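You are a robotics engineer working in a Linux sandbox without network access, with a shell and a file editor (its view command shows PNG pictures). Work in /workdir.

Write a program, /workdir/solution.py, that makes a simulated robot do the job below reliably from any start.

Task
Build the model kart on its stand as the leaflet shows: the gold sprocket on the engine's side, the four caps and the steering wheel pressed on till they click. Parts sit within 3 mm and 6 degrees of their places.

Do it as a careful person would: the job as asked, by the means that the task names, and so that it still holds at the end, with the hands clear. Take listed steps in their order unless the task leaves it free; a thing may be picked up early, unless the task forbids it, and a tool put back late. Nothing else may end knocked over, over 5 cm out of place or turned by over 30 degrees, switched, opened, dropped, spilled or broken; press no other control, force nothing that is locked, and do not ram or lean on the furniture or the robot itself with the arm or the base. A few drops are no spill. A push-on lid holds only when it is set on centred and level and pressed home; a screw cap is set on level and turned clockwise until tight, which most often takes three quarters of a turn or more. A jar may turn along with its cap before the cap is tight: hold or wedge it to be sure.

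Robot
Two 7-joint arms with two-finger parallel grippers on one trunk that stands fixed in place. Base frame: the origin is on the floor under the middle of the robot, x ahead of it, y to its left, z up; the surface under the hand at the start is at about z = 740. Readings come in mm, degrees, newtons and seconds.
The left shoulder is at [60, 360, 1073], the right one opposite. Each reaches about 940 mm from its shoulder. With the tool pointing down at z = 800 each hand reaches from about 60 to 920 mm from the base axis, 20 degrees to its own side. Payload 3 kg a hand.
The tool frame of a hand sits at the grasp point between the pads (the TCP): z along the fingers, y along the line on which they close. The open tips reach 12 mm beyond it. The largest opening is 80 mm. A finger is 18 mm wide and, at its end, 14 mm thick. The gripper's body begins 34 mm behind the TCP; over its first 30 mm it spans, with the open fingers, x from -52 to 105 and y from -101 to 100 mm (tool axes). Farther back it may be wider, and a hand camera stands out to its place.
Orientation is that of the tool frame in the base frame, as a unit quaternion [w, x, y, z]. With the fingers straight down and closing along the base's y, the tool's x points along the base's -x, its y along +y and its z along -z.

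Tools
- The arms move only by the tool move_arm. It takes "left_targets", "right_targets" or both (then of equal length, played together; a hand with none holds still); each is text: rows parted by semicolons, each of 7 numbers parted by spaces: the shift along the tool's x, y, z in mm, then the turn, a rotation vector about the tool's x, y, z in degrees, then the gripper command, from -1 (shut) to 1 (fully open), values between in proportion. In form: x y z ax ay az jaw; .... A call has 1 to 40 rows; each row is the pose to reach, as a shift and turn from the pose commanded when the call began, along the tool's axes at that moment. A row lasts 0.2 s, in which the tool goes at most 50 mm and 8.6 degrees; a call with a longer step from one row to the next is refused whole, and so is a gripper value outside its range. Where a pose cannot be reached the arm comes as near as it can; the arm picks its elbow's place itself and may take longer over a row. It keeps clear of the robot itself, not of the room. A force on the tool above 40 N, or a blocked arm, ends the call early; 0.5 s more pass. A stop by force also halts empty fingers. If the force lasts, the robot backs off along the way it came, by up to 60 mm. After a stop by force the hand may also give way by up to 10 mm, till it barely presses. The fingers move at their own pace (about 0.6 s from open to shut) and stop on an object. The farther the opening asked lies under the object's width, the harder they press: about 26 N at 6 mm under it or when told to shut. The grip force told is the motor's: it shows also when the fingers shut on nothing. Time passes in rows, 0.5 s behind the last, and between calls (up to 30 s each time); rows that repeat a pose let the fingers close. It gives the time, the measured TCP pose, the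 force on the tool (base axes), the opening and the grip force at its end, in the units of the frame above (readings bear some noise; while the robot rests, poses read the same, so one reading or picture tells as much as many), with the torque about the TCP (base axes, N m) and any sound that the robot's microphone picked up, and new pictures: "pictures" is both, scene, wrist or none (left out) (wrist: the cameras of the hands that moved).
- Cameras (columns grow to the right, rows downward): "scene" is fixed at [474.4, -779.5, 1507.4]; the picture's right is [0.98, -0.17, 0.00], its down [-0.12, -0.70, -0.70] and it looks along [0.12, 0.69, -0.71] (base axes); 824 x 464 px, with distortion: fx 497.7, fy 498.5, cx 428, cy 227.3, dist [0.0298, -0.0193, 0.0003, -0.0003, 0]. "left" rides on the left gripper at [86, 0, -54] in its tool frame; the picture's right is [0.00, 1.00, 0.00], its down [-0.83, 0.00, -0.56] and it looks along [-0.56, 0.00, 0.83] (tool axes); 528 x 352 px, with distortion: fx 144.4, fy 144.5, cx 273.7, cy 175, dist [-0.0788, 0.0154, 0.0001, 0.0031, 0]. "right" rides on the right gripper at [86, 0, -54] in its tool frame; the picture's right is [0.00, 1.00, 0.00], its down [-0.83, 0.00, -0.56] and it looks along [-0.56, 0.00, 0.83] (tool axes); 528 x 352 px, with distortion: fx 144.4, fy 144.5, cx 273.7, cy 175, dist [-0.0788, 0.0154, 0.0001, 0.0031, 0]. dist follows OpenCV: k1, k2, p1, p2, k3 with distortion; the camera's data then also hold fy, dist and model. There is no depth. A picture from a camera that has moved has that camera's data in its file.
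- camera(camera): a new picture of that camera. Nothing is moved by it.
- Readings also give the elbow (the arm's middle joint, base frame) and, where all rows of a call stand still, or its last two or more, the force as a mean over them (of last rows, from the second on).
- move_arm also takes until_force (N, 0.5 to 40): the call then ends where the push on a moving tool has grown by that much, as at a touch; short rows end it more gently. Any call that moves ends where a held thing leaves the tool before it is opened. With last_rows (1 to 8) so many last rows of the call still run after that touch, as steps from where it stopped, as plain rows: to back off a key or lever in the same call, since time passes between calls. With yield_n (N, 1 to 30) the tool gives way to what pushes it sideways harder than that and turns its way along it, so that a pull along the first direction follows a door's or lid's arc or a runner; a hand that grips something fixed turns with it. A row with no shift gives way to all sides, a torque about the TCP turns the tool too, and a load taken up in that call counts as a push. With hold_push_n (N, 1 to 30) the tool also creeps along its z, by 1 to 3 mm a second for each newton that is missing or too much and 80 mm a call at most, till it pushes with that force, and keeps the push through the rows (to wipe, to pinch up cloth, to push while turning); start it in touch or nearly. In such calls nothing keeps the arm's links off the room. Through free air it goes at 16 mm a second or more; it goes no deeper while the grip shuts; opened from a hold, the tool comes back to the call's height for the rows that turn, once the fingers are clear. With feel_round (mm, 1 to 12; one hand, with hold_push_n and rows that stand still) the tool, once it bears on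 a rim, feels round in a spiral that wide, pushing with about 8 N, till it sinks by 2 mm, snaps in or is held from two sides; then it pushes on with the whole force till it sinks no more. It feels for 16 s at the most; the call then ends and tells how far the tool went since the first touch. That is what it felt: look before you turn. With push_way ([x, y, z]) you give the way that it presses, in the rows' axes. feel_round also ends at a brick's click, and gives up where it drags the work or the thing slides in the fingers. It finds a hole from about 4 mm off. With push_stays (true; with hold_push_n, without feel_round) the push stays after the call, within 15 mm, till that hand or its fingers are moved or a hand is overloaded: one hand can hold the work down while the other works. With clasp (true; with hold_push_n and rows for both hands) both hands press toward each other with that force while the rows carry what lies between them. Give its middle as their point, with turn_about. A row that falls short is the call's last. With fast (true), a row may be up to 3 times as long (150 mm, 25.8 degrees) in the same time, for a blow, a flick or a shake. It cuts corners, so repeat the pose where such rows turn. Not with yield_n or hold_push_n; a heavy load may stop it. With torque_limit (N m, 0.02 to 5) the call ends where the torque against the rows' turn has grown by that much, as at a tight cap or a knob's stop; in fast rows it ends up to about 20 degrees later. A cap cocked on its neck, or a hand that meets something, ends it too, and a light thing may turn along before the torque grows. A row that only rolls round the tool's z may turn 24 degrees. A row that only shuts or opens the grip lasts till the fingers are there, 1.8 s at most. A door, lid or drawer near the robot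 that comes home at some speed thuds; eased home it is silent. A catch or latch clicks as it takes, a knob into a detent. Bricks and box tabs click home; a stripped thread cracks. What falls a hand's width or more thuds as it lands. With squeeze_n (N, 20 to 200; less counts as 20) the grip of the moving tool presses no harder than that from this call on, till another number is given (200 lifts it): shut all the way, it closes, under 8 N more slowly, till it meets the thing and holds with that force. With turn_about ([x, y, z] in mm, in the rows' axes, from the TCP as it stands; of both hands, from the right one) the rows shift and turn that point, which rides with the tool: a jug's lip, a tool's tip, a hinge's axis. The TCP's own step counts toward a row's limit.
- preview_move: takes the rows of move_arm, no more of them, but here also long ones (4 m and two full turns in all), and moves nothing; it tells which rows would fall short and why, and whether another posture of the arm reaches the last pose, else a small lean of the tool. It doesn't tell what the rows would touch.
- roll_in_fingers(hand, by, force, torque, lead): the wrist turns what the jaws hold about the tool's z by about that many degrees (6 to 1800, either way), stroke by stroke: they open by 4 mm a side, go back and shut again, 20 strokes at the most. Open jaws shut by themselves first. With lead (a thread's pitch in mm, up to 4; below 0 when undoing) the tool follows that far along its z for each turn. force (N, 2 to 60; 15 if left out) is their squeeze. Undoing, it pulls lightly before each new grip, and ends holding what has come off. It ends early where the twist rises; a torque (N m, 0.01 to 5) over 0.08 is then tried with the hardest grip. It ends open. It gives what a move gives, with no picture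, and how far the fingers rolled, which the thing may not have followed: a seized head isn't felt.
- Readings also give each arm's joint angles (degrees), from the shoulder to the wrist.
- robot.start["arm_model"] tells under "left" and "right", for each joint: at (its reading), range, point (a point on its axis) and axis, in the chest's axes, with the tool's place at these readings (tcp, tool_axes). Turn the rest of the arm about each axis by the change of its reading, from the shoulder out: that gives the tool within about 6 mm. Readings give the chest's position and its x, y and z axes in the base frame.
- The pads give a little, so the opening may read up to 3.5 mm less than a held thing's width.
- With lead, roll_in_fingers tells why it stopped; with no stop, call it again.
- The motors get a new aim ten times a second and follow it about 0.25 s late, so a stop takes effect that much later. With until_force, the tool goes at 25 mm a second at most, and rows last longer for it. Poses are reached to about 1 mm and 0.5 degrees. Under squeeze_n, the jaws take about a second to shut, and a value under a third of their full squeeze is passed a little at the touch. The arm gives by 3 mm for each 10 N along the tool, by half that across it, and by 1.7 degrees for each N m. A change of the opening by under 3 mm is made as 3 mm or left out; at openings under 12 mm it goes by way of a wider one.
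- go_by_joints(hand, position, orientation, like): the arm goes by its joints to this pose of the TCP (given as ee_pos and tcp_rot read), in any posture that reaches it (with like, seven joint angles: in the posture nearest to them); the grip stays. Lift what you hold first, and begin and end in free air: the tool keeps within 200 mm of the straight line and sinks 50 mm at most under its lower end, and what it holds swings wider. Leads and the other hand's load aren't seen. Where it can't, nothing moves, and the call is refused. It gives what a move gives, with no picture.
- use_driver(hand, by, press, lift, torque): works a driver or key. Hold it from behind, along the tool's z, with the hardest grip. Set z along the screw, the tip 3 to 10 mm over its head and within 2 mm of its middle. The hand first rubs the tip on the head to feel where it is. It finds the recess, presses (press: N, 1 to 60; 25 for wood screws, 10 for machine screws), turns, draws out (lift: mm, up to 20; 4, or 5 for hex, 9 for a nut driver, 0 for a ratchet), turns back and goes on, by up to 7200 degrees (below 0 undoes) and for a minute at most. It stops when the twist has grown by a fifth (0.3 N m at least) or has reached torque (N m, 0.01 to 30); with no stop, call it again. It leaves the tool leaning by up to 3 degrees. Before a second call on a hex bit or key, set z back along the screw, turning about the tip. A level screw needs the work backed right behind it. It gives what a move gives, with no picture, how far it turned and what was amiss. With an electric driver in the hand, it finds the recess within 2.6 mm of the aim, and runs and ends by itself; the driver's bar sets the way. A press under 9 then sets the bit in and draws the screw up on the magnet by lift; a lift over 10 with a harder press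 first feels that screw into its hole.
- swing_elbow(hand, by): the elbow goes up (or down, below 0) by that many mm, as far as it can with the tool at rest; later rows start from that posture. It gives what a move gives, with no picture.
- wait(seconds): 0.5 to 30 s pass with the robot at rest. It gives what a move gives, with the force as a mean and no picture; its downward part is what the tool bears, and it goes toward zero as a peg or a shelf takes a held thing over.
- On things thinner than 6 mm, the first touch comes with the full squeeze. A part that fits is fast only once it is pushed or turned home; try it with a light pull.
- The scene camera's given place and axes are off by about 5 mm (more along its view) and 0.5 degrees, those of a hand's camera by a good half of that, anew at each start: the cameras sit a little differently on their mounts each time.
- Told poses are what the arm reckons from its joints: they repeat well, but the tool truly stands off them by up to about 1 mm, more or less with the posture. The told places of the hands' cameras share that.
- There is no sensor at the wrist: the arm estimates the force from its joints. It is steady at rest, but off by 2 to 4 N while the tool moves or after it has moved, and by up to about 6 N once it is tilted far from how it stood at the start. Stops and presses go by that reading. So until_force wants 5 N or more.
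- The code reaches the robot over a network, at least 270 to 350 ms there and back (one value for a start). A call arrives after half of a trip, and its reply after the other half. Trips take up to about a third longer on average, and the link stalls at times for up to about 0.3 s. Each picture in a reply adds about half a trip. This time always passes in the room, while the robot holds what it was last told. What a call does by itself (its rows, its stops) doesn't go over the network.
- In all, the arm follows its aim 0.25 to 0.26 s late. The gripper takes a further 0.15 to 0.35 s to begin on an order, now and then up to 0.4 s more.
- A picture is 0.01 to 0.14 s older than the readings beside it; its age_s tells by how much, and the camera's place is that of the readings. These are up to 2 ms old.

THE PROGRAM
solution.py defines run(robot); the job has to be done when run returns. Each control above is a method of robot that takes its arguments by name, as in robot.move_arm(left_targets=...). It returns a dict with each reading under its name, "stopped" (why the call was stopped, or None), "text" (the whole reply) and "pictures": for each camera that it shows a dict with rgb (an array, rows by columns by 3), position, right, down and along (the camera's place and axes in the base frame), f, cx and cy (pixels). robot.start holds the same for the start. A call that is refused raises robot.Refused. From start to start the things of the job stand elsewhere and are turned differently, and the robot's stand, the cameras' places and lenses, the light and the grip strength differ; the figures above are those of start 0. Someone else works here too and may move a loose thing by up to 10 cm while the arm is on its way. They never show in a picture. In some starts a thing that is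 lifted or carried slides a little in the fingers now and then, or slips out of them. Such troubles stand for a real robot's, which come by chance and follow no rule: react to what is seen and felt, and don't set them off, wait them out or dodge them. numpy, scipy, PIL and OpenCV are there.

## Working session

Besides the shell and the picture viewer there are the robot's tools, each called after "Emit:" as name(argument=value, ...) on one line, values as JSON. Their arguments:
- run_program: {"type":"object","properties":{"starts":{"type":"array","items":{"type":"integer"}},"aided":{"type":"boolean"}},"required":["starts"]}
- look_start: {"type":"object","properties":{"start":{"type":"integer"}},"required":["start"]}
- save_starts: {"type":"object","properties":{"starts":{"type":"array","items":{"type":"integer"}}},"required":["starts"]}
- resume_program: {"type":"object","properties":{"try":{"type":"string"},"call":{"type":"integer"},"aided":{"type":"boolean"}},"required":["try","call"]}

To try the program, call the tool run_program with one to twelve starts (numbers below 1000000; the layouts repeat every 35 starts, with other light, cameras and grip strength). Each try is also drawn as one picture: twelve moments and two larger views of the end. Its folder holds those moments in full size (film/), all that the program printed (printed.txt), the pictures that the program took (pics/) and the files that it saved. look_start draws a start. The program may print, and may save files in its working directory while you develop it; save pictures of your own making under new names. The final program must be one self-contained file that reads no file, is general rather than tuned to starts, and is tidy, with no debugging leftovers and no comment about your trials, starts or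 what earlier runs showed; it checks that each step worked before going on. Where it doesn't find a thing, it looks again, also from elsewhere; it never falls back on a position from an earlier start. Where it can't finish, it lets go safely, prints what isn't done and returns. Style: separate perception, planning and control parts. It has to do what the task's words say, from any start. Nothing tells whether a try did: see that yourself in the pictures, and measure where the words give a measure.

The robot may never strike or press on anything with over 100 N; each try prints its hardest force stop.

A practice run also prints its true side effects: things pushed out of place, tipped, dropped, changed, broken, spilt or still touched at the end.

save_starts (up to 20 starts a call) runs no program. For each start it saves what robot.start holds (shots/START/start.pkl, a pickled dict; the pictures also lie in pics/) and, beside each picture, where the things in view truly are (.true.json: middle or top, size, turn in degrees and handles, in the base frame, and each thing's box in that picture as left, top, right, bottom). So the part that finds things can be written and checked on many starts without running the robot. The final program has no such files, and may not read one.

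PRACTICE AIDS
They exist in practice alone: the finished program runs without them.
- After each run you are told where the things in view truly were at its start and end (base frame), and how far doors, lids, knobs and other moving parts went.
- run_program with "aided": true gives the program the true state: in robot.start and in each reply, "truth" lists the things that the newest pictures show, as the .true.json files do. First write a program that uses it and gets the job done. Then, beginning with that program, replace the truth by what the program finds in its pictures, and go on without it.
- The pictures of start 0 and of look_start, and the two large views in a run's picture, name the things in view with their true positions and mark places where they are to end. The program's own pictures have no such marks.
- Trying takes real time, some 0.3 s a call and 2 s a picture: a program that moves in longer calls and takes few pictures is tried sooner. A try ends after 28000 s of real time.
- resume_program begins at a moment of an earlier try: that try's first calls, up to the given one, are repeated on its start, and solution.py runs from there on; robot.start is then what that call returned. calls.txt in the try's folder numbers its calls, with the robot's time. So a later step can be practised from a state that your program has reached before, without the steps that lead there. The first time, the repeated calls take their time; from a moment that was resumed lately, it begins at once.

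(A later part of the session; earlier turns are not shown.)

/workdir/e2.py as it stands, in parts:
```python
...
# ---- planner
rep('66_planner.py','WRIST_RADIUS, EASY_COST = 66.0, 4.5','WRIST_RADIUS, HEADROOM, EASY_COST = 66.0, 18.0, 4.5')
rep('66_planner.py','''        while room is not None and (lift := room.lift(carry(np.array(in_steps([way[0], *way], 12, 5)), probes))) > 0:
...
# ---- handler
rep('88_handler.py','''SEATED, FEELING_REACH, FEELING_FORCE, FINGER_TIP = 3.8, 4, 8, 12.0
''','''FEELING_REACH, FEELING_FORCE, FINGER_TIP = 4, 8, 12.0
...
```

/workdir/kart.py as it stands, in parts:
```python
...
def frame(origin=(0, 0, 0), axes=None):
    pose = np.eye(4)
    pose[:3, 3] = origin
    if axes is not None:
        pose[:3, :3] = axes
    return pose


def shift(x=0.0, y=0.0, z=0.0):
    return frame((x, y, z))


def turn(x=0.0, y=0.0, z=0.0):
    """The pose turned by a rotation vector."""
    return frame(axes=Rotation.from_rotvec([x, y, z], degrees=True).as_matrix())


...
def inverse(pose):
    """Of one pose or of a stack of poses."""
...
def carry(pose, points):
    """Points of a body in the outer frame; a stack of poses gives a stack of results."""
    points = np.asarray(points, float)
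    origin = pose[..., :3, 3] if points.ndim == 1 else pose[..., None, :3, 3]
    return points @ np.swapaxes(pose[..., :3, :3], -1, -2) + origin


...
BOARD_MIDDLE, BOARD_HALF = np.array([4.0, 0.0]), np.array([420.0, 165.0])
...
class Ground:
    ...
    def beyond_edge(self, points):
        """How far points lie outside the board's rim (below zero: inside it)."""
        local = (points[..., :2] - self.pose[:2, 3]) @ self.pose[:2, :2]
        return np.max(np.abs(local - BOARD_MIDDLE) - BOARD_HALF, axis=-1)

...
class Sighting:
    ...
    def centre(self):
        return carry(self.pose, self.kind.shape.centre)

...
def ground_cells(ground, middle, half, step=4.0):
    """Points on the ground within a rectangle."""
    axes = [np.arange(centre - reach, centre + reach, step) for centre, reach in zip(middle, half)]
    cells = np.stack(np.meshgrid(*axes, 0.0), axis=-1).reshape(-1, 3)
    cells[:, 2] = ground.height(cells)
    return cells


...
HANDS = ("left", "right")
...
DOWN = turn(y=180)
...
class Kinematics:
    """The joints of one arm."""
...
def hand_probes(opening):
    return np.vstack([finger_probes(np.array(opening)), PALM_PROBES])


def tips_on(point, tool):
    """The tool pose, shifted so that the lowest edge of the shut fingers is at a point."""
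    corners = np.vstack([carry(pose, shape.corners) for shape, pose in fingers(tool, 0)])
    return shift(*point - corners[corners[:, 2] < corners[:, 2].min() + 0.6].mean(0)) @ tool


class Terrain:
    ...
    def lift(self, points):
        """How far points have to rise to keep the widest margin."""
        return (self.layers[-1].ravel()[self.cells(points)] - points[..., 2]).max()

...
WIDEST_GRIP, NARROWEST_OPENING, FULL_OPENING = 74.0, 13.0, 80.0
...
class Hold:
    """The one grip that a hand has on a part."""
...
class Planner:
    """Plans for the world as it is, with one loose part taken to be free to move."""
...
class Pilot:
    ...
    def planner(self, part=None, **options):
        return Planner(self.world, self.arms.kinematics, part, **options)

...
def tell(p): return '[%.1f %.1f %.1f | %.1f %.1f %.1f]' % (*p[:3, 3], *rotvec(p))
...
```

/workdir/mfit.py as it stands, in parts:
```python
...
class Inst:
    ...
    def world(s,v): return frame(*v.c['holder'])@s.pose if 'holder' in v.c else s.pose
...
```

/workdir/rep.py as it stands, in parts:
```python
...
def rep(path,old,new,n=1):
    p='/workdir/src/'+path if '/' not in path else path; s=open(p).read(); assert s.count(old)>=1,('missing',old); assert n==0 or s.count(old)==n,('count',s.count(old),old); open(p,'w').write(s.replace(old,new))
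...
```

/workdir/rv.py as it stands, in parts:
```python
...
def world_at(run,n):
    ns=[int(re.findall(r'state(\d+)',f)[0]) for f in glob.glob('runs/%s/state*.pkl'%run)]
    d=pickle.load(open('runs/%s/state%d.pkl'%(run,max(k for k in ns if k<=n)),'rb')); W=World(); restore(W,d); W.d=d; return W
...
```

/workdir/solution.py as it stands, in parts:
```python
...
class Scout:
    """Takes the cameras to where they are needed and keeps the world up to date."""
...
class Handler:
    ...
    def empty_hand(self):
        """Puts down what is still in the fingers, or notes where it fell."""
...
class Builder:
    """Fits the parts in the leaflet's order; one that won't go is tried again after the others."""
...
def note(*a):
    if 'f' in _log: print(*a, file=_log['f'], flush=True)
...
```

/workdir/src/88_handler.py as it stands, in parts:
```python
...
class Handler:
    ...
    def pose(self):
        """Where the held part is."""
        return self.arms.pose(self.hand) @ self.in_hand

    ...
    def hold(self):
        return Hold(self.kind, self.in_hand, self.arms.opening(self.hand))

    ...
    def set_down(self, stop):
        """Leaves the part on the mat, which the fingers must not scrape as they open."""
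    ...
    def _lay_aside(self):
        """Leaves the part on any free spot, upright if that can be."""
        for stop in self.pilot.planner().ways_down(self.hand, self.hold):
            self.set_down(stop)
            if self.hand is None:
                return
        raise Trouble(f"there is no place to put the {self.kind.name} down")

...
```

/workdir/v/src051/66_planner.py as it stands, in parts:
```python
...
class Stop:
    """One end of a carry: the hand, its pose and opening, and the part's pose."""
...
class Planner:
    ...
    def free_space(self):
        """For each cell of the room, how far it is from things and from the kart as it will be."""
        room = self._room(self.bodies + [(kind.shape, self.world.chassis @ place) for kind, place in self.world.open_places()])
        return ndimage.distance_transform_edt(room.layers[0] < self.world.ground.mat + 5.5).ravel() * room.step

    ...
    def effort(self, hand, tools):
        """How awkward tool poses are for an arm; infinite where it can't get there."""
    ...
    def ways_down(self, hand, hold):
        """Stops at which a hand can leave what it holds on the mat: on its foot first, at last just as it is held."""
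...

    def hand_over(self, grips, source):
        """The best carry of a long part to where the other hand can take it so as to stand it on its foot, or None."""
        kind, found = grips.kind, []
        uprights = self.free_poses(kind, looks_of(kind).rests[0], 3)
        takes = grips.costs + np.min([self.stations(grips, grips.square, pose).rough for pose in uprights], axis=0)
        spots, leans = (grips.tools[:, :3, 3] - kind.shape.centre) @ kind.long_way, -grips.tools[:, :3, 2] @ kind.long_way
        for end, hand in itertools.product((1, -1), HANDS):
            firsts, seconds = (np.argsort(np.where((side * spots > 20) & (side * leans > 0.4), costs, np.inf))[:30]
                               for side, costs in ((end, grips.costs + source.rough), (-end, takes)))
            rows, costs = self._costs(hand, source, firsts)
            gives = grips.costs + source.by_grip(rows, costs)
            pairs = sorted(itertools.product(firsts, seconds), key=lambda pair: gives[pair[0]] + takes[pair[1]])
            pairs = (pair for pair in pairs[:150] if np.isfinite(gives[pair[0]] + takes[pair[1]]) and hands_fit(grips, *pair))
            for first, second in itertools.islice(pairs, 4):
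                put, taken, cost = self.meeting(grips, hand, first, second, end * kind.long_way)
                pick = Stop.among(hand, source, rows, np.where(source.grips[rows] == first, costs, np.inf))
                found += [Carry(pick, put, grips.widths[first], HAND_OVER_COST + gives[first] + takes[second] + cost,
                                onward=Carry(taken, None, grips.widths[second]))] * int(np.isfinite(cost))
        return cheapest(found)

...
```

```bash
cd /workdir && cat devtail.py | head -90; cat build.sh; tail -60 runs/054_start254/log.txt | head -32 | cut -c1-230
```

```text
# ---- dev tail ----
import os, pickle, time, traceback, resource
_log = {}
def note(*a):
    if 'f' in _log: print(*a, file=_log['f'], flush=True)
def tell(p): return '[%.1f %.1f %.1f | %.1f %.1f %.1f]' % (*p[:3, 3], *rotvec(p))
def show(p):
    s = 'at %.1f %.1f %.1f yaw %.0f tilt %.0f' % (*p.centre, np.degrees(np.arctan2(p.pose[1, 0], p.pose[0, 0])), tilt_of(p.pose))
    T = [t for t in _log.get('truth') or [] if p.kind.name.split()[-1] in t['name'] and np.linalg.norm(p.centre - t['centre']) < 25]
    if T:
        t = min(T, key=lambda t: np.linalg.norm(p.centre - t['centre'])); s += ' TRUE %s %s yaw %s tilt %s' % (t['name'][-5:], np.round(t['centre'] - p.centre, 1), t['yaw'], t['tilt'])
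    return s
class Proxy:
    def __init__(s, robot): s.robot, s.start, s.Refused, s.n = robot, robot.start, robot.Refused, 0
    def __getattr__(s, name):
        def call(**k):
            r = getattr(s.robot, name)(**k); s.n += 1; h = k.get('hand') or k.get('camera') or ('left' if 'left_targets' in k else 'right')
            if r.get('truth'): _log['truth'] = r['truth']
            o = {a: b for a, b in k.items() if 'targets' not in a and a not in ('position', 'orientation', 'like', 'push_way')}
            rows = k.get(h + '_targets', '').count(';') + 1; extra = {a: b for a, b in r.items() if (a not in s.start or a == 'heard') and a != 'pictures' and 'joints allow' not in a and 'mean force' not in a and 'stopped in' not in a and 'stops so' not in a}
            if name != 'camera': note('   #%d t%.0f %s %s %dr %s -> %s F%s w%.1f %s %s' % (s.n, r['time'], name[:4], h[0], rows, o or '', r[h + '_ee_pos'], r[h + '_wrist_force'], r[h + '_grip_width'], (r['stopped'] or '').replace('the force on the tool changed by as much as was asked', 'TOUCH').replace('stopped in ', '')[:70], extra or ''))
            else: note('   #%d pic %s' % (s.n, h[0]))
            return r
        return call
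def checkpoint(b):
    w = b.world; n = b.arms.robot.n
    pickle.dump(dict(n=n, cameras=w.cameras, chassis=w.chassis, ground=w.ground.pose, leaflet=w.leaflet, loose=[(p.kind.name, p.pose, p.score) for p in w.loose], fitted=[(k.name, p) for k, p in w.fitted], kin=b.arms.kinematics, asked=b.arms.asked, out=b.pilot.out) and
        dict(n=n, cameras={h: {a: v for a, v in vars(c).items() if a != 'sources'} for h, c in w.cameras.items()}, chassis=w.chassis, ground=w.ground.pose, leaflet=w.leaflet, loose=[(p.kind.name, p.pose, p.score) for p in w.loose], fitted=[(k.name, p) for k, p in w.fitted], start=_log['start'], biases=b.arms.biases, asked=b.arms.asked, out=b.pilot.out), open('state%d.pkl' % n, 'wb'))
    note('== checkpoint', n, 'fitted', len(w.fitted), 'real %.0f cpu %.0f MB %.0f' % (time.time() - _log['t0'], time.process_time(), resource.getrusage(0).ru_maxrss / 1024))
def restore(w, d):
    K = {k.name: k for k in BUILD_ORDER}
    for h, c in d['cameras'].items():
        cam = w.cameras[h] = Camera.__new__(Camera); vars(cam).update({'bias': np.zeros(3), **c})
        flat = (np.stack(np.meshgrid(*map(np.arange, FLAT_SIZE)), axis=-1) - FLAT_MIDDLE) / FLAT_FOCAL; cam.sources = cam.project(np.dstack([flat, np.ones(flat.shape[:2])])).astype(np.float32)
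    w.chassis, w.ground, w.leaflet = d['chassis'], Ground(d['ground']), d['leaflet']; w.loose = [Sighting(K[n], p, s) for n, p, s in d['loose']]
    w.fitted = [(K[n], min(K[n].places, key=lambda q: np.abs(q - p).sum())) for n, p in d['fitted']]
Arms._pose0 = staticmethod(lambda r, h: frame(r[h + '_ee_pos'], Rotation.from_quat(np.roll(r[h + '_tcp_rot'], -1)).as_matrix()))
Slip.__init__ = lambda s: note('SLIP')
_run, _first, _fit = run, Scout.first_survey, Builder.fit
def run(robot):
    _log.update(f=open('log.txt', 'w'), t0=time.time()); P = Proxy(robot); d = None
    if robot.start['time'] > 1:
        d = pickle.load(open(open('/workdir/resume.txt').read().strip(), 'rb')); P.n = d['n']; P.start = {**d['start'], **robot.start}; P.start['pictures'] = {h: dict(position=(m := Arms._pose0(P.start, h) @ d['cameras'][h]['in_tool'])[:3, 3], right=m[:3, 0], down=m[:3, 1], along=m[:3, 2]) for h in HANDS}
    _log['start'] = {k: P.start[k] for k in ('arm_model', 'chest position', 'chest axes')}
    def first(s):
        if d is None:
            _first(s); note('mounts', *(tell(m) for m in s.arms.mounts.values()), *(b.round(2) for b in s.arms.biases.values()), *(b.round(2) for b in s.arms.camera_biases.values())); note('survey', tell(s.world.chassis), [(p.kind.name, round(p.score, 2), round(tilt_of(p.pose))) for p in s.world.loose if p.score < 1 or not p.upright], 'missing', [k.name for k in BUILD_ORDER if s.world.missing(k)]); checkpoint(s)
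        else: restore(s.world, d); s.arms.asked, s.pilot.out, s.arms.biases = d['asked'], d['out'], d['biases']; s.arms.mounts = {h: c.in_tool for h, c in s.world.cameras.items()}; s.arms.follow_cameras(s.world.cameras)
    def fit(s, kind, place):
        if not any(k is kind and p is place for k, p in s.world.fitted):
            if len(s.world.fitted) >= STOP_AT: raise Trouble('dev stop')
            note('=====', kind.name); return _fit(s, kind, place)
    Scout.first_survey, Builder.fit = first, fit
    try: _run(P)
    except Exception: note(traceback.format_exc()); print(traceback.format_exc()[-600:])
    note('END real %.0f cpu %.0f' % (time.time() - _log['t0'], time.process_time()))
import numpy as _np; _np.set_printoptions(legacy='1.25')
#!/bin/bash
# ./build.sh [stop_at] : kart.py and dev solution.py ; ./build.sh final : clean solution.py
cd /workdir; cat src/*.py devtail.py > kart.py
if [ "$1" = final ]; then cat src/*.py | grep -v '#dev$' > solution.py; else (cat kart.py; echo "STOP_AT = ${1:-99}") > solution.py; fi
   #151 t314 move r 6r {'until_force': 10.5} -> [499.6, -35.0, 810.4] F[-0.2, 0.2, -0.6] w29.7  
   #152 pic r
      settle [-0.2 0.1 -0.0 | -0.1 -0.0 0.0] 0.041
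in hand [0.2 0.0 -0.0 | -0.3 -0.6 0.2] 1.31 at 498.9 -35.5 802.3 yaw 90 tilt 0
chassis [-0.2 0.3 0.5 | 0.1 0.0 -0.1] 0.66 3975
aim [-0.6 -0.0 11.6 | 0.4 0.3 0.1]
   #153 t315 move r 2r {'until_force': 7.0} -> [499.4, -33.9, 808.2] F[-0.5, 1.1, 1.3] w29.7  
   #154 t319 move r 17r {'until_force': 7.0} -> [499.5, -34.0, 800.5] F[0.4, 0.8, 2.2] w29.7 row 13 (right hand): TOUCH; the commanded pose now lies on the row's l 
down [-0.6  0.2  1.5]
   #155 t322 move r 12r {'hold_push_n': 20} -> [499.3, -34.2, 799.1] F[-5.0, -3.9, 19.0] w29.7  {'heard': 'snap'}
   #156 t324 move r 5r {'hold_push_n': 4} -> [499.3, -34.2, 799.2] F[0.4, 0.3, 2.2] w29.7  
   #157 t325 move r 1r  -> [499.2, -34.2, 799.1] F[0.1, 0.8, 1.4] w40.7  
   #158 t327 move r 4r  -> [499.2, -35.2, 823.3] F[1.3, -0.2, -1.0] w40.7  
== checkpoint 158 fitted 3 real 304 cpu 52 MB 442
===== front wheel
make way? kingpin cap 1.7 False
   #159 t333 move r 14r  -> [504.6, -299.7, 837.5] F[0.4, 1.6, -0.2] w79.6  
   #160 pic r
      settle [-0.2 0.2 0.1 | 0.0 0.2 -0.1] 0.021
   #161 t335 move r 4r  -> [623.7, -300.0, 838.2] F[0.6, 0.0, -0.2] w79.6  
   #162 pic r
      settle [0.1 0.3 -0.0 | 0.1 0.1 -0.0] 0.037
examine front wheel (1.1, array([0.4, 0.5]), 'at 562.9 -335.2 767.6 yaw -91 tilt 0 TRUE wheel [0.1 0.2 1.4] yaw -90.0 tilt 3')
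plan front wheel ('right', True, False, 0.8, 41.20061217419425, 55.20061217419425, 52.20061217419425, '[562.9 -332.7 776.0 | 126.5 -128.0 -0.0]', '[-2.5 13.6 15.4 | -180.0 -0.0 0.0]')
   #163 t338 move r 3r  -> [563.2, -332.0, 822.9] F[0.6, -0.4, -1.2] w55.7  
   #164 t340 move r 6r {'until_force': 14.0} -> [563.9, -332.6, 801.3] F[1.1, 0.1, -2.9] w55.7  
   #165 pic r
      settle [-0.1 0.4 0.4 | -0.0 0.1 -0.0] 0.044
confirm [-0.3 -0.3 -0.2 | -1.1 -0.1 0.8] 0.6 [-0.1 -0.0 -0.0 | -0.1 -0.0 -0.2] 0.52 at 562.8 -335.2 767.6 yaw -91 tilt 0 TRUE wheel [0.2 0.2 1.4] yaw -90.0 tilt 3
   #166 t343 move r 8r {'until_force': 7.0} -> [564.4, -332.6, 776.7] F[-0.3, -0.4, -0.1] w55.7  
   #167 t345 move r 2r {'until_force': 7.0} -> [563.1, -332.0, 776.9] F[-0.5, -0.5, -0.2] w55.7  
reach True [-0.3 0.3 -0.6 | 0.3 0.3 0.3]
```

```bash
cd /workdir && ls runs/054_start254/film runs/054_start254/pics | tail -30; cat runs/054_start254/printed.txt | tail -5
```

```text
138_left.json
138_left.png
141_left.json
141_left.png
144_left.json
144_left.png
150_left.json
150_left.png
161_right.json
161_right.png
163_right.json
163_right.png
166_right.json
166_right.png
168_right.json
168_right.png
171_right.json
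171_right.png
177_right.json
177_right.png
179_right.json
179_right.png
181_right.json
181_right.png
190_right.json
190_right.png
192_right.json
192_right.png
196_right.json
196_right.png
Stopped: there is no place to put the front wheel down
Not fitted: front wheel, front wheel, kingpin cap, kingpin cap, seat, radiator, engine, fuel tank, silencer, steering column, steering wheel, nose cone, number panel, rear bumper, side pod, side pod
```

View /workdir/runs/054_start254/film.png

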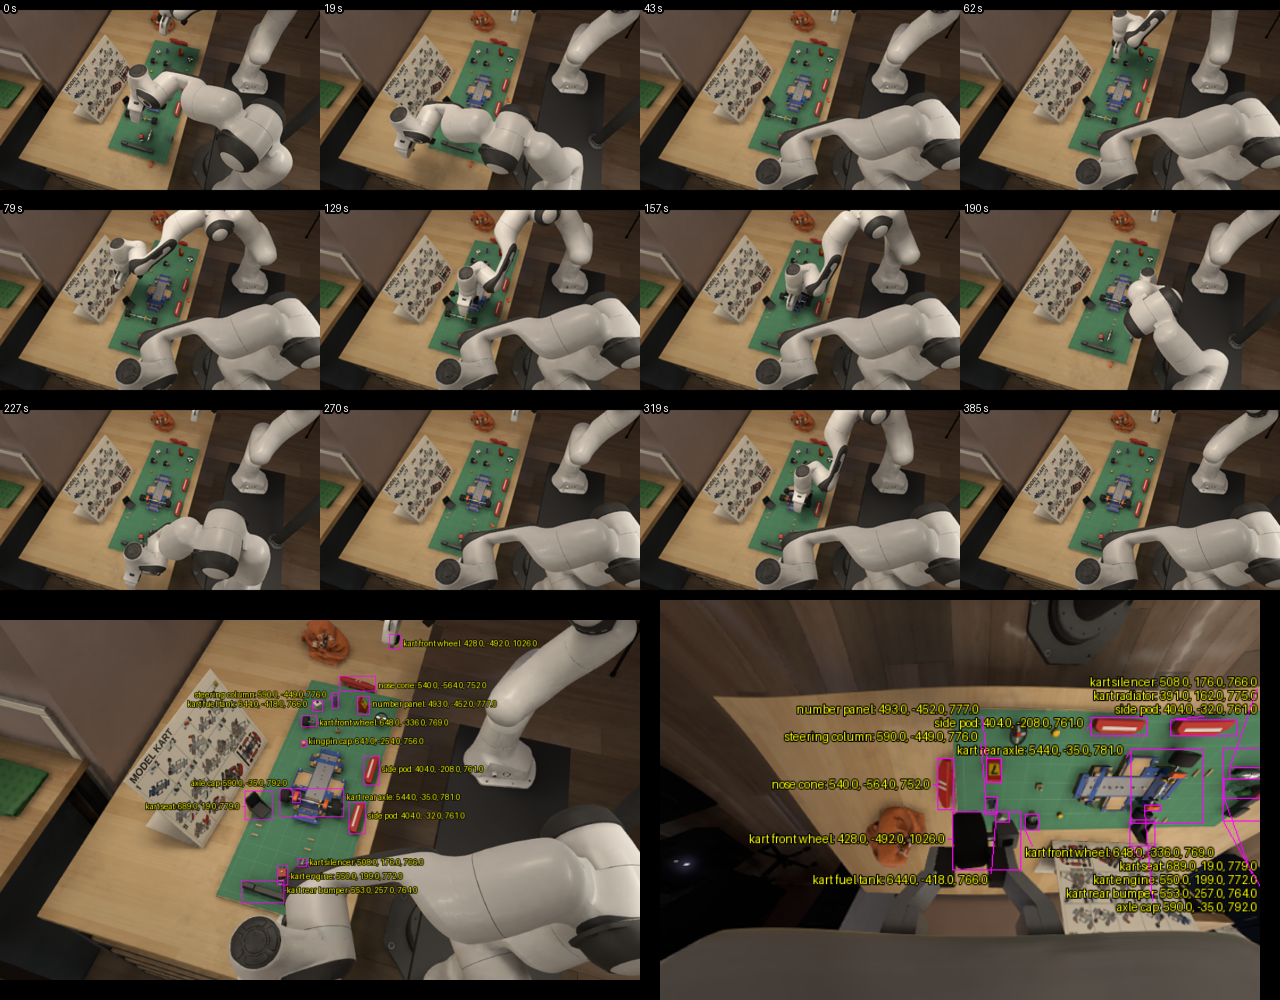

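```bash
cd /workdir && cat src/62_terrain.py && grep -n "def ground_cells" -A12 src/*.py | cut -c1-190 && grep -n "class Ground" -A42 src/*.py | cut -d- -f3- | cut -c1-170
```

```text
# ======================================================================================
# Planning: keeping clear of things
# The hand comes down and leaves straight up, so a map of heights tells all that matters.
# ======================================================================================

def tops(shape, pose, cells):
    """The height of a body's upper side over (x, y) cells; minus infinity beside it."""
    centre = carry(pose, shape.centre)
    eye = centre + 20000 * UP
    rays = unit(np.c_[cells, np.full(len(cells), centre[2])] - eye)
    return eye[2] + shape.cast(carry(inverse(pose), eye), rays @ pose[:3, :3])[0] * rays[:, 2]


def thinned(points, spacing):
    return points[np.unique(np.floor(points / spacing).astype(int), axis=0, return_index=True)[1]]


def probes_of(shape, spacing):
    """Points that stand for a shape in checks of clearance."""
    return thinned(np.vstack([shape.corners, shape.edges[:, :3], shape.skin]), spacing)


ELBOW_ROOM, NEAR_MISS = 50.0, 6.0
FINGER_PROBES = probes_of(FINGER, 4.0)
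WRIST_PROBES = np.vstack([spread_directions(40) * 62 - [0, 0, z] for z in (170, 220)])
PALM_PROBES = np.vstack([probes_of(PALM, 5.0)[probes_of(PALM, 5.0)[:, 2] > -50], probes_of(PALM, 12.0), WRIST_PROBES])


def finger_probes(openings, stride=1):
    """For each opening, points on both fingers in the tool's axes."""
    one = (FINGER_PROBES[::stride] + np.multiply.outer(openings, [0, 0.5, 0])[..., None, :]).astype(np.float32)
    return np.concatenate([one, one * np.float32([-1, -1, 1])], axis=-2)


def neighbours(part, pose, others, within=ELBOW_ROOM):
    """Those of the other parts that are near a part if it is at a pose, the nearest first."""
    skin = cKDTree(carry(pose, part.kind.shape.skin))
    spaces = {other: skin.query(carry(other.pose, other.kind.shape.skin))[0].min() for other in others if other is not part}
    return sorted((other for other in spaces if spaces[other] < within), key=spaces.get)


def would_meet(part, goal, other):
    """Whether a part would meet another on its way down to a goal."""
    return any(neighbours(part, shift(z=height) @ goal, [other], NEAR_MISS) for height in (0, 15, 30))


def hand_probes(opening):
    return np.vstack([finger_probes(np.array(opening)), PALM_PROBES])


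def tips_on(point, tool):
    """The tool pose, shifted so that the lowest edge of the shut fingers is at a point."""
    corners = np.vstack([carry(pose, shape.corners) for shape, pose in fingers(tool, 0)])
    return shift(*point - corners[corners[:, 2] < corners[:, 2].min() + 0.6].mean(0)) @ tool


class Terrain:
    """The heights of the ground and of bodies round a point, swollen by a row of margins."""

    def __init__(self, ground, bodies, middle, half, step=1.0, margins=(0, 1, 2, 3, 4, 6, 9)):
        self.corner, self.step, self.margins = np.array(middle[:2]) - half, step, np.array(margins)
        axes = [np.arange(low, low + 2 * reach, step) for low, reach in zip(self.corner, half)]
        self.grid = np.stack(np.meshgrid(*axes, indexing="ij"), axis=-1)
        self._raise(ground.height(self.grid).astype(np.float32), bodies)

    def cells(self, points):
        size = self.layers.shape[1:]
        rows, columns = (np.clip((points[..., k] - self.corner[k]) / self.step + 0.5, 0, size[k] - 1).astype(np.int32)
                         for k in (0, 1))
        return rows * size[1] + columns

    def lift(self, points):
        """How far points have to rise to keep the widest margin."""
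        return (self.layers[-1].ravel()[self.cells(points)] - points[..., 2]).max()

    def margin(self, poses, probes):
        """For each pose the widest margin that its probes keep; -1 where they touch something."""
        widest = np.full(len(poses), -1.0)
        for first in range(0, len(poses), 300):
            rows = np.arange(first, min(first + 300, len(poses)))
            points = carry(poses[rows], probes if probes.ndim == 2 else probes[rows])
            cells, levels = self.cells(points), points[..., 2]
            for margin, layer in zip(self.margins, self.layers):
                clear = (layer.ravel()[cells] < levels).all(1)
                rows, cells, levels = rows[clear], cells[clear], levels[clear]
                widest[rows] = margin
        return widest

    def _raise(self, heights, bodies):
        for shape, pose in bodies:
            corners = (carry(pose, shape.corners)[:, :2] - self.corner) / self.step
            window = tuple(slice(max(0, int(low)), max(0, int(high) + 2)) for low, high in zip(corners.min(0), corners.max(0)))
            if heights[window].size:
                own = tops(shape.solid, pose, self.grid[window].reshape(-1, 2)).reshape(heights[window].shape)
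                heights[window] = np.maximum(heights[window], own)
        discs = [cv2.getStructuringElement(cv2.MORPH_ELLIPSE, (2 * round(margin / self.step) + 1,) * 2) for margin in self.margins]
        self.plain = heights
        self.layers = np.array([cv2.dilate(heights, disc) + 0.6 + 0.3 * margin for disc, margin in zip(discs, self.margins)],
                               np.float32)

    def with_body(self, shape, pose):
        terrain = copy.copy(self)
        terrain._raise(self.plain.copy(), [(shape, pose)])
        return terrain

    def flooded(self, level):
        """The terrain with a level below which nothing counts as clear."""
        terrain = copy.copy(self)
        terrain.layers = np.maximum(self.layers, level)
        return terrain

    def height(self, points):
        return self.plain.ravel()[self.cells(points)]

    def clearance(self, points):
        return np.maximum(points[..., 2] - self.height(points), -3)


src/45_search.py:367:def ground_cells(ground, middle, half, step=4.0):
src/45_search.py-368-    """Points on the ground within a rectangle."""
src/45_search.py-369-    axes = [np.arange(centre - reach, centre + reach, step) for centre, reach in zip(middle, half)]
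src/45_search.py-370-    cells = np.stack(np.meshgrid(*axes, 0.0), axis=-1).reshape(-1, 3)
src/45_search.py-371-    cells[:, 2] = ground.height(cells)
src/45_search.py-372-    return cells
src/45_search.py-373-
src/45_search.py-374-
src/25_parts.py:107:class Ground:
    """The table with the kit's board on it."""

    def __init__(self, chassis_pose):
        yaw = np.degrees(np.arctan2(chassis_pose[1, 0], chassis_pose[0, 0]))
        self.pose = shift(*chassis_pose[:3, 3]) @ turn(z=yaw)
        self.mat = chassis_pose[2, 3] - DECK_OVER_MAT
        self.table = self.mat - MAT_OVER_TABLE

    def beyond_edge(self, points):
        """How far points lie outside the board's rim (below zero: inside it)."""
        local = (points[..., :2] - self.pose[:2, 3]) @ self.pose[:2, :2]
        return np.max(np.abs(local - BOARD_MIDDLE) - BOARD_HALF, axis=-1)

    def height(self, points):
        return np.where(self.beyond_edge(points) < 0, self.mat, self.table)

    def under(self, points):
        """The ground, lowered a little if that is needed for it to lie under the points."""
        ground, sunk = copy.copy(self), np.clip(-self.clearance(points).min(), 0, 4)
        ground.mat, ground.table = self.mat - sunk, self.table - sunk
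        return ground

    def clearance(self, points):
        """Distance of points from the ground (below zero: sunk into it)."""
        return np.minimum(points[..., 2] - self.table, np.maximum(points[..., 2] - self.mat, self.beyond_edge(points)))
```

```bash
cd /workdir && sed -n 44,206p src/50_world.py | grep -v '#dev$' | sed -n 18,135p; cat offline.py rep.py
```

```text
    def set_up(self, shots, middle, mounts):
        """Calibrates the cameras and finds the chassis and the leaflet; gives the views, or None."""
        views = {}
        for hand, taken in shots.items():
            self.cameras[hand] = camera = Camera([picture for picture, _ in taken], mounts[hand])
            views[hand] = [View(camera, picture, opening) for picture, opening in taken]
            calibrate(views[hand])
        every = [view for group in views.values() for view in group]
        level = Ground(shift(*middle + DECK_OVER_MAT * UP))
        cells = ground_cells(level, middle[:2], (150, 150), 6)
        found = Search(Gallery(every), level, CHASSIS, [UP]).best(cells)
        if found is None or found.score < SURE_SCORE:
            return None
        for group in views.values():
            calibrate(group, found.pose)
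        self.chassis = reconcile(views.values(), found.pose)
        self.ground = Ground(self.chassis)
        self.leaflet = find_leaflet(Gallery(every), self.ground)
        return every

    def missing(self, kind):
        return sum(other is kind for other, _ in self.open_places()) - sum(part.kind is kind for part in self.loose)

    def take_stock(self, views):
        """Looks all over the table and on the kart for the parts that are not accounted for, at last also for leaning ones."""
        gallery = self.gallery(views)
        for enough, ups in ((SURE_SCORE, None), (FAIR_SCORE, ANY_WAY_UP)):
            for kind in SEARCH_ORDER:
                for _ in range(self.missing(kind)):
                    found = self.search_table(gallery, kind, ups)
                    if found is not None and found.score > enough:
                        self.loose.append(found)
                        gallery.claim(*found.body)
            for kind in filter(self.missing, SEARCH_ORDER):
                found = self.search_on_top(Sighting(kind, self.chassis, 0), nearest_views(views, self.chassis, 10), 150, ups)
                if found.score > enough:
                    self.loose.append(found)
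                    gallery.claim(*found.body)

    def search_table(self, gallery, kind, ups):
        """The best sighting of a kind anywhere on the table, or None; round a weak one the search is made again, more finely."""
        search = Search(gallery, self.ground, kind, ups)
        found = search.best(ground_cells(self.ground, self.ground.pose[:2, 3], (330, 640)))
        if found is not None and found.score < FAIR_SCORE:
            found = search.best(ground_cells(self.ground, found.centre[:2], (50, 50), 3.0), [found.pose])
        return found

    def search(self, part, views, reach, ups=None):
        """The best sighting of a loose part on the ground, round the spot where it was last seen."""
        centre = part.kind.shape.centre
        flips = turns_about([angle * axis for axis in np.eye(3) for angle in (90, 180, 270)], centre)
        cells = ground_cells(self.ground, part.centre[:2], (reach + 0.5 * part.kind.shape.radius,) * 2, 3.0)
        return Search(self.gallery(views, part), self.ground, part.kind, ups).best(cells, [part.pose, *(part.pose @ flips)])

    def search_on_top(self, part, views, reach, ups=None):
        """As search, for a part that may lie on the kart or on other things."""
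        terrain = Terrain(self.ground, self.bodies(part), part.centre, (reach + 120,) * 2, 2.0, (0,))
        cells = ground_cells(terrain, part.centre[:2], (reach + 0.5 * part.kind.shape.radius,) * 2, 3.0)
        return Search(self.gallery(views, part, True), terrain, part.kind, ups).best(cells, [part.pose])

    def find(self, part, views):
        """Looks for a loose part where it was last seen, and farther off and in odder poses unless it shows well there.

        Gives None if it doesn't show at all.
        """
        found = self.search(part, views, 30)
        for enough, reach, ups in ((GOOD_SCORE, 130, None), (FAIR_SCORE, 100, ANY_WAY_UP)):
            if found.score < enough:
                rivals = found, self.search(part, views, reach, ups), self.search_on_top(part, views, 100, ups)
                found = max(rivals, key=lambda rival: rival.score)
        return found if found.score > SURE_SCORE else None

    def follow_others(self, part, views):
        """Finds the other loose parts again if these views show that they have left their spots; gives those that have."""
        moved = []
        for other in self.loose:
            if other is not part and paintwork(*other.body, views, self.bodies(other)) < GONE_SCORE:
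                found = self.search(other, views, 110)
                if found.score > FAIR_SCORE:
                    other.pose, other.score = found.pose, found.score
                    moved.append(other)
        return moved

    def confirm(self, part, pose, views, last):
        """The part's pose with the help of one more view; None if that shows it no longer there."""
        shape = part.kind.shape
        others = nearby(self.bodies(part), part.centre, shape.radius + 80)
        alone = Fit(shape, Prior(pose, (1, 1, 1, 2, 2, 2)), [last], others)
        flat = abs(pose[2, :3] @ looks_of(part.kind).rests[:, 2, :3].T).max() > 0.9999
        spread = (1, 1, 0.5, 0.2, 0.2, 2) if flat else (1, 1, 1, 2, 2, 2)
        fit = Fit(shape, Prior(pose, spread), [*views, last], others, (2, 1.5), most=300)
        return fit.pose if alone.agreement > 0.5 * fit.agreement and gap_between(alone.pose, pose, shape.centre)[0] < 3 else None

    def follow_chassis(self, views, others=()):
        """The chassis as these views show it; if it has moved, so has all that lies on its board."""
        others = [*others, *((kind.shape, self.chassis @ place) for kind, place in self.fitted)]
        fit = Fit(CHASSIS.shape, Prior(self.chassis, (2, 2, 0.8, 0.25, 0.25, 0.6)), views, others, (6, 4, 2.5, 1.5), most=1200)
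        if gap_between(fit.pose, self.chassis)[0] > 2.5 and fit.agreement > 0.4:
            slid = shift(z=self.chassis[2, 3] - fit.pose[2, 3]) @ Ground(fit.pose).pose @ inverse(Ground(self.chassis).pose)
            for part in self.loose:
                if self.ground.beyond_edge(part.centre) < 0:
                    part.pose = slid @ part.pose
            self.chassis = slid @ self.chassis
            self.ground = Ground(self.chassis)
        return fit.pose

    def open_places(self):
        """The kinds and places that are still to be filled, in their order."""
        return [(kind, place) for kind in BUILD_ORDER for place in kind.places
                if not any(place is taken for _, taken in self.fitted)]

    def fallen(self, kind, pose):
        """A guess at how a part lies that fell from a pose."""
        corners = carry(pose, kind.shape.corners)
        return Sighting(kind, shift(z=-self.ground.clearance(corners).min()) @ pose, 0)

    def inspect(self, kind, goal, views, without):
        """How a part sits that was left at its goal: on its pegs, hanging on top of one or both, or back to front."""
# world from the survey pictures of a final-build run
from rv import *
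def load(run):
    T=[float(l.split()[1]) for l in open('runs/%s/calls.txt'%run) if 'camera' in l]
    F=[g for g in sorted(glob.glob('runs/%s/pics/*.json'%run),key=lambda g:int(g.split('/')[-1].split('_')[0])) if '/000_' not in g]
    def pic(f):
        c=json.load(open(f)); c['rgb']=cv2.imread(f[:-4]+'png')[...,::-1].copy(); return f.split('_')[-1][:-5],c
    P=[pic(f) for f in F]
    shots={h:[(c,80.0) for g,c in P[:32] if g==h] for h in HANDS}
    middle=mat_middle([pic(f)[1] for f in glob.glob('runs/%s/pics/000_*.json'%run)])
    W=World(); M=world_at('048_start274',66).cameras
    views=W.set_up(shots,middle,{h:M[h].in_tool for h in HANDS}); W.take_stock(views)
    return W,T,P
"""rep(path, old, new): exact unique replace"""
def rep(path,old,new,n=1):
    p='/workdir/src/'+path if '/' not in path else path; s=open(p).read(); assert s.count(old)>=1,('missing',old); assert n==0 or s.count(old)==n,('count',s.count(old),old); open(p,'w').write(s.replace(old,new))
import ast
def meth(path,cls,new):
    """replace or add methods of a class; new is indented by 4"""
    import textwrap
    p='/workdir/src/'+path; src=textwrap.dedent(new).strip('\n'); NL=src.split('\n')
    for f in ast.parse(src).body:
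        s=open(p).read(); L=s.split('\n'); C=[c for c in ast.parse(s).body if getattr(c,'name','')==cls][0]
        st=min([f.lineno]+[d.lineno for d in f.decorator_list]); t=[('    '+l if l else l) for l in NL[st-1:f.end_lineno]]
        o=[g for g in C.body if getattr(g,'name',0)==f.name]
        if o: o=o[0]; L[min([o.lineno]+[d.lineno for d in o.decorator_list])-1:o.end_lineno]=t
        else: L[C.end_lineno:C.end_lineno]=['']+t
        open(p,'w').write('\n'.join(L))
def drop(path,name,cls=None):
    p='/workdir/src/'+path; s=open(p).read(); L=s.split('\n'); B=ast.parse(s).body
    if cls: B=[c for c in B if getattr(c,'name','')==cls][0].body
    o=[g for g in B if getattr(g,'name',0)==name][0]; del L[min([o.lineno]+[d.lineno for d in o.decorator_list])-(2 if cls else 3):o.end_lineno]; open(p,'w').write('\n'.join(L))
def fn(path,new):
    from setfn import setfn; setfn('/workdir/src/'+path,new.strip('\n'))
```

```bash
cd /workdir && cp -r src v/src054 && grep -n "^FINGER\b\|^FINGER =\|PAD_MIDDLE =\|PAD_MIDDLE,\|^DOWN" src/*.py | cut -c1-200 | head; python - <<'E'
from rep import *
rep('66_planner.py','''    def hand_over(self, grips, source):''','''    def clearings(self, hand, hold):
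        """Stops on the roomiest spots of the mat with the fingers straight down, however the part may sit in them."""
        ground, opening = self.world.ground, min(hold.widths[0] + 24, FULL_OPENING)
        cells = ground_cells(ground, ground.pose[:2, 3], BOARD_HALF[::-1], 15)
        space = np.minimum(self.free_space[self.room.cells(cells)], -ground.beyond_edge(cells))
        tools = np.array([tips_on(cell, turn(z=yaw) @ DOWN) for cell in cells[np.argsort(-space)[:10]] for yaw in range(-90, 91, 45)])
        lifts = np.array([self.room.lift(carry(tool, hand_probes(opening))) for tool in tools])
        tools[:, 2, 3] += lifts
        costs = lifts / 5 + self.effort(hand, tools)
        return [Stop(hand, tools[row], opening, tools[row] @ inverse(hold.tools[0]))
                for row in np.argsort(costs)[:4] if np.isfinite(costs[row])]

    def hand_over(self, grips, source):''')
rep('88_handler.py','''        for stop in self.pilot.planner().ways_down(self.hand, self.hold):
            self.set_down(stop)
            if self.hand is None:
                return
''','''        planner = self.pilot.planner()
        for ways in (planner.ways_down, planner.clearings):
            for stop in ways(self.hand, self.hold):
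                self.set_down(stop)
                if self.hand is None:
                    return
''')
E
./build.sh; cat rv.py | head -30
```

```text
src/25_parts.py:60:PAD_MIDDLE, HALF_TURN = 3.4, [turn(z=180)]
src/60_reach.py:7:DOWN = turn(y=180)
from sv import *
import json,re
def world_at(run,n):
    ns=[int(re.findall(r'state(\d+)',f)[0]) for f in glob.glob('runs/%s/state*.pkl'%run)]
    d=pickle.load(open('runs/%s/state%d.pkl'%(run,max(k for k in ns if k<=n)),'rb')); W=World(); restore(W,d); W.d=d; return W
def view_at(run,W,n,opening=None):
    k=re.findall(r'#(\d+) pic',open('runs/%s/log.txt'%run).read()).index(str(n)); f=[g for g in sorted(glob.glob('runs/%s/pics/*.json'%run),key=lambda g:int(g.split('/')[-1].split('_')[0])) if '/000_' not in g][k]; c=json.load(open(f)); c['rgb']=cv2.imread(f[:-4]+'png')[...,::-1].copy(); h=f.split('_')[-1][:-5]
    if opening is None:
        L=open('runs/%s/log.txt'%run).read(); L=L[:L.index('#%d pic'%n)]; opening=float(re.findall(r'#\d+ t\d+ \w+ %s .* w([\d.]+) '%h[0],L)[-1])
    return View(W.cameras[h],c,opening)
def save(ims,name,cols=4):
    while len(ims)%cols: ims.append(np.zeros_like(ims[0]))
    cv2.imwrite('v/'+name,np.vstack([np.hstack(ims[i:i+cols]) for i in range(0,len(ims),cols)]))
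def pics_of(run):
    L=open('runs/%s/log.txt'%run).read(); ns=[int(n) for n in re.findall(r'#(\d+) pic',L)]
    fs=[g for g in sorted(glob.glob('runs/%s/pics/*.json'%run),key=lambda g:int(g.split('/')[-1].split('_')[0])) if '/000_' not in g]
    return dict(zip(ns,fs)),L
def survey_views(run):
    P,L=pics_of(run); n=int(re.findall(r'checkpoint (\d+)',L)[0]); W=world_at(run,n)
    return W,[view_at(run,W,k,80.0) for k in P if k<=n]
```

```bash
cd /workdir && export OMP_NUM_THREADS=1 OPENBLAS_NUM_THREADS=1 && cat > t254.py <<'E'
from rv import *
W=world_at('054_start254',158); d=W.d
kin={h:Kinematics({**d['start'],**{h+'_joint angles':[0]*7 for h in HANDS}},h) for h in HANDS}
part=min([p for p in W.loose if p.kind.name=='front wheel'],key=lambda p:np.linalg.norm(p.centre[:2]-[563,-335])); W.loose.remove(part)
tool=shift(562.9,-332.7,776)@frame(axes=Rotation.from_rotvec(np.radians([126.5,-128,0])).as_matrix())
ih=inverse(tool)@part.pose
for h in HANDS:
    P=Planner(W,kin); t=time.time()
    print(h,len(list(P.ways_down(h,Hold(part.kind,ih,19.3)))),len(list(P.ways_down(h,Hold(part.kind,ih,40.7)))),time.time()-t); t=time.time()
    for s in P.clearings(h,Hold(part.kind,ih,19.3)): print(tell(s.tool),s.opening,W.ground.mat,P.free_space[P.room.cells(s.tool[:3,3])],W.ground.beyond_edge(s.tool[:3,3]))
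    print(time.time()-t)
E
python t254.py
```

```text
left 0 12 32.814279079437256
[589.5 108.8 765.3 | -68.9 166.3 0.0] 43.3 749.548385581081 56.568542494923804 -119.94869581350571
[589.5 93.8 765.3 | -68.9 166.3 0.0] 43.3 749.548385581081 56.0 -119.9521161705976
[589.5 123.8 765.3 | 0.0 180.0 0.0] 43.3 749.548385581081 52.15361924162119 -119.9452754564138
[589.5 108.8 765.3 | 0.0 180.0 0.0] 43.3 749.548385581081 56.568542494923804 -119.94869581350571
0.0183255672454834
right 0 12 31.79876947402954
[439.5 93.8 765.3 | 0.0 180.0 0.0] 43.3 749.548385581081 52.0 -60.047887729016665
[439.5 93.8 765.3 | -127.3 127.3 0.0] 43.3 749.548385581081 52.0 -60.047887729016665
[589.5 93.8 765.3 | 0.0 180.0 0.0] 43.3 749.548385581081 56.0 -119.9521161705976
[589.5 93.8 765.3 | -127.3 127.3 0.0] 43.3 749.548385581081 56.0 -119.9521161705976
0.01791214942932129
```

```bash
cd /workdir && echo /workdir/runs/054_start254/state158.pkl > resume.txt && ./build.sh 7 && cat >> solution.py <<'E'
_build = Builder.build
def build(s):
    _f = Scout.first_survey
    def first(sc):
        _f(sc); W = s.world
        part = min([p for p in W.loose if p.kind.name == 'front wheel'], key=lambda p: np.linalg.norm(p.centre[:2] - [563, -335])); W.loose.remove(part)
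        tool = shift(562.9, -332.7, 776) @ frame(axes=Rotation.from_rotvec(np.radians([126.5, -128, 0])).as_matrix())
        h = s.handler; h.hand, h.kind = 'right', part.kind; h.gripped = h.in_hand = inverse(tool) @ part.pose
        s.arms.asked['right'] = 0; s.arms.held_widths['right'] = s.arms.opening('right'); note('opening', s.arms.opening('right'))
        h.empty_hand()
    Scout.first_survey = first
    _build(s)
Builder.build = build
E
```

```text
(no output)
```

Emit:
resume_program(try="054_start254", call=169, aided=true)

```text
start 254: the program ran to its end; ended at 574 s after 102 calls; force stops 0; side effects: none; picture: runs/055_start254/film.png
truly, at the start (base frame, mm): kart rear axle middle [593.0, 85.0, 770.0], turned -90.0 degrees; kart front wheel middle [650.0, -335.0, 769.0], turned -90.0 degrees; side pod middle [405.0, -32.0, 761.0], turned -90.0 degrees; kart front wheel middle [563.0, -335.0, 769.0], turned -90.0 degrees; side pod middle [405.0, -208.0, 761.0], turned -90.0 degrees; kart seat middle [691.0, 20.0, 779.0], turned 157.0 degrees; kart engine middle [551.0, 199.0, 772.0], turned -69.0 degrees; kart radiator middle [392.0, 162.0, 775.0], turned -4.0 degrees; kart silencer middle [509.0, 176.0, 766.0], turned 0.0 degrees; steering column middle [593.0, -449.0, 776.0], turned 95.0 degrees; kart fuel tank middle [646.0, -417.0, 766.0], turned 52.0 degrees; number panel middle [495.0, -452.0, 777.0], turned 178.0 degrees; nose cone middle [540.0, -564.0, 752.0], turned -96.0 degrees; kart rear bumper middle [553.0, 257.0, 764.0], turned -91.0 degrees; axle cap middle [362.0, -117.0, 747.0], turned -57.0 degrees; kingpin cap middle [643.0, -253.0, 756.0], turned -74.0 degrees
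truly, at the end (base frame, mm): kart rear axle middle [543.0, -35.0, 781.0], turned -90.0 degrees; kart front wheel middle [481.0, -196.0, 779.0], turned 90.0 degrees; side pod middle [404.0, -32.0, 761.0], turned -90.0 degrees; kart front wheel middle [605.0, -196.0, 779.0], turned -90.0 degrees; side pod middle [404.0, -208.0, 761.0], turned -90.0 degrees; kart seat middle [689.0, 19.0, 779.0], turned 157.0 degrees; kart engine middle [550.0, 199.0, 772.0], turned -70.0 degrees; kart radiator middle [391.0, 163.0, 775.0], turned -4.0 degrees; kart silencer middle [509.0, 176.0, 766.0], turned 0.0 degrees; steering column middle [590.0, -449.0, 776.0], turned 95.0 degrees; kart fuel tank middle [644.0, -417.0, 766.0], turned 52.0 degrees; number panel middle [493.0, -452.0, 777.0], turned 178.0 degrees; nose cone middle [540.0, -564.0, 752.0], turned -96.0 degrees; kart rear bumper middle [553.0, 257.0, 764.0], turned -91.0 degrees; axle cap middle [589.0, -35.0, 792.0], turned -90.0 degrees; kingpin cap middle [591.0, -196.0, 793.0], turned 106.0 degrees
Stopped: dev stop
Not fitted: seat, radiator, engine, fuel tank, silencer, steering column, steering wheel, nose cone, number panel, rear bumper, side pod, side pod, a pressed-on part that came loose
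```

```bash
cd /workdir && head -40 runs/055_start254/log.txt | grep -v settle | cut -c1-200
```

```text
opening 19.3
   #159 t352 move r 5r {'until_force': 14.0} -> [568.0, -332.5, 810.6] F[-0.9, 0.1, -0.2] w19.3  
   #160 t374 move r 13r  -> [590.4, 94.3, 850.7] F[-0.8, -0.6, -0.9] w19.3  
   #161 t377 move r 12r {'until_force': 14.0} -> [590.9, 93.6, 798.7] F[-1.1, 1.4, -0.4] w19.3  
   #162 t378 move r 9r {'until_force': 7.0} -> [590.9, 93.7, 790.9] F[-0.4, 0.3, 0.0] w19.3 row 4 (right hand): TOUCH; the commanded pose now lies on the row's li 
   #163 t380 move r 28r {'until_force': 7.0} -> [591.1, 93.8, 790.9] F[-0.3, 0.0, 0.3] w19.3 row 5 (right hand): TOUCH; the commanded pose now lies on the row's li 
   #164 t382 move r 1r  -> [591.1, 93.8, 790.8] F[-0.3, -0.1, 0.1] w43.2  
   #165 t383 move r 4r  -> [590.9, 93.6, 815.2] F[0.2, -0.1, -1.9] w43.2  
===== front wheel
make way? kingpin cap 1.7 False
   #166 t388 move r 4r  -> [497.8, 126.8, 878.5] F[-1.2, 0.0, 0.2] w80.0  
   #167 pic r
   #168 t391 move r 6r  -> [684.4, 126.5, 878.0] F[0.0, 1.0, -0.2] w80.0  
   #169 pic r
examine front wheel (1.34, array([7. , 0.3]), 'at 583.8 90.6 767.3 yaw -89 tilt 0 TRUE wheel [ 1.2 -0.6  0.7] yaw -90.0 tilt 0')
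   #170 t397 move r 22r  -> [654.3, 90.3, 837.5] F[-1.6, -1.1, -0.4] w80.0  
   #171 pic r
   #172 t399 move r 4r  -> [551.0, 30.4, 838.5] F[0.5, 0.4, -1.0] w80.0  
   #173 pic r
examine front wheel (1.28, array([0.4, 0.2]), 'at 583.7 90.7 766.9 yaw -89 tilt 0 TRUE wheel [ 1.3 -0.7  1.1] yaw -90.0 tilt 0')
moved? 4 kingpin cap at 642.7 -253.3 755.5 yaw -104 tilt 0 TRUE n cap [-1.7 -0.7  0.5] yaw -74.0 tilt 0 -> 0.01 at 538.3 -248.0 757.8 yaw 145 tilt 138
plan front wheel ('right', True, False, 0.8, 41.20061217419425, 55.20061217419425, 52.20061217419425, '[583.7 93.2 775.3 | -127.8 126.7 -0.0]', '[-2.5 13.6 15.4 | -180.0 -0.0 0.0]')
   #174 t407 move r 22r  -> [583.9, 94.2, 822.1] F[0.1, -0.5, 0.0] w55.0  
   #175 t409 move r 6r {'until_force': 14.0} -> [583.9, 94.0, 800.7] F[-0.1, -0.9, 0.0] w55.0  
   #176 pic r
confirm [-0.1 -0.1 -0.2 | 0.3 -0.1 0.2] 0.57 [0.0 -0.1 -0.1 | 0.1 -0.0 0.1] 0.64 at 583.6 90.7 766.9 yaw -89 tilt 0 TRUE wheel [ 1.4 -0.7  1.1] yaw -90.0 tilt 0
   #177 t412 move r 8r {'until_force': 7.0} -> [584.7, 93.2, 775.4] F[-0.4, 0.0, -0.6] w55.0  
reach True [0.4 -0.6 0.2 | 0.0 0.0 -0.3]
   #178 t414 move r 1r  -> [584.7, 93.3, 775.4] F[-0.4, 0.0, -0.5] w40.7  
grip 40.7 41.20061217419425
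   #179 t416 move r 6r {'until_force': 14.0} -> [583.8, 93.4, 791.8] F[-0.7, -1.7, -1.5] w40.7  
   #180 t417 move r 2r  -> [584.4, 93.7, 815.8] F[-0.2, -0.3, -0.2] w40.7  
   #181 pic r
in hand [-0.6 -0.0 -0.1 | 0.1 -0.7 -0.2] 1.24 at 583.7 91.8 807.2 yaw -89 tilt 1 TRUE wheel [ 1.3 -0.8  0.8] yaw -90.0 tilt 1
```

```bash
cd /workdir && rm -f resume.txt && ./build.sh final && python lint.py && cp solution.py v/final_c.py && rm -rf v/src056 && cp -r src v/src056; grep -n "note(\|checkpoint\|#dev\|truth\|open(\|pickle" solution.py | head; wc solution.py; awk 'length>135' solution.py | wc -l
```

```text
unused globals []
unused methods [] unused attrs []
unknown attrs ['append', 'values']
lines 2936 long []
  2936  17540 153337 solution.py
0
```

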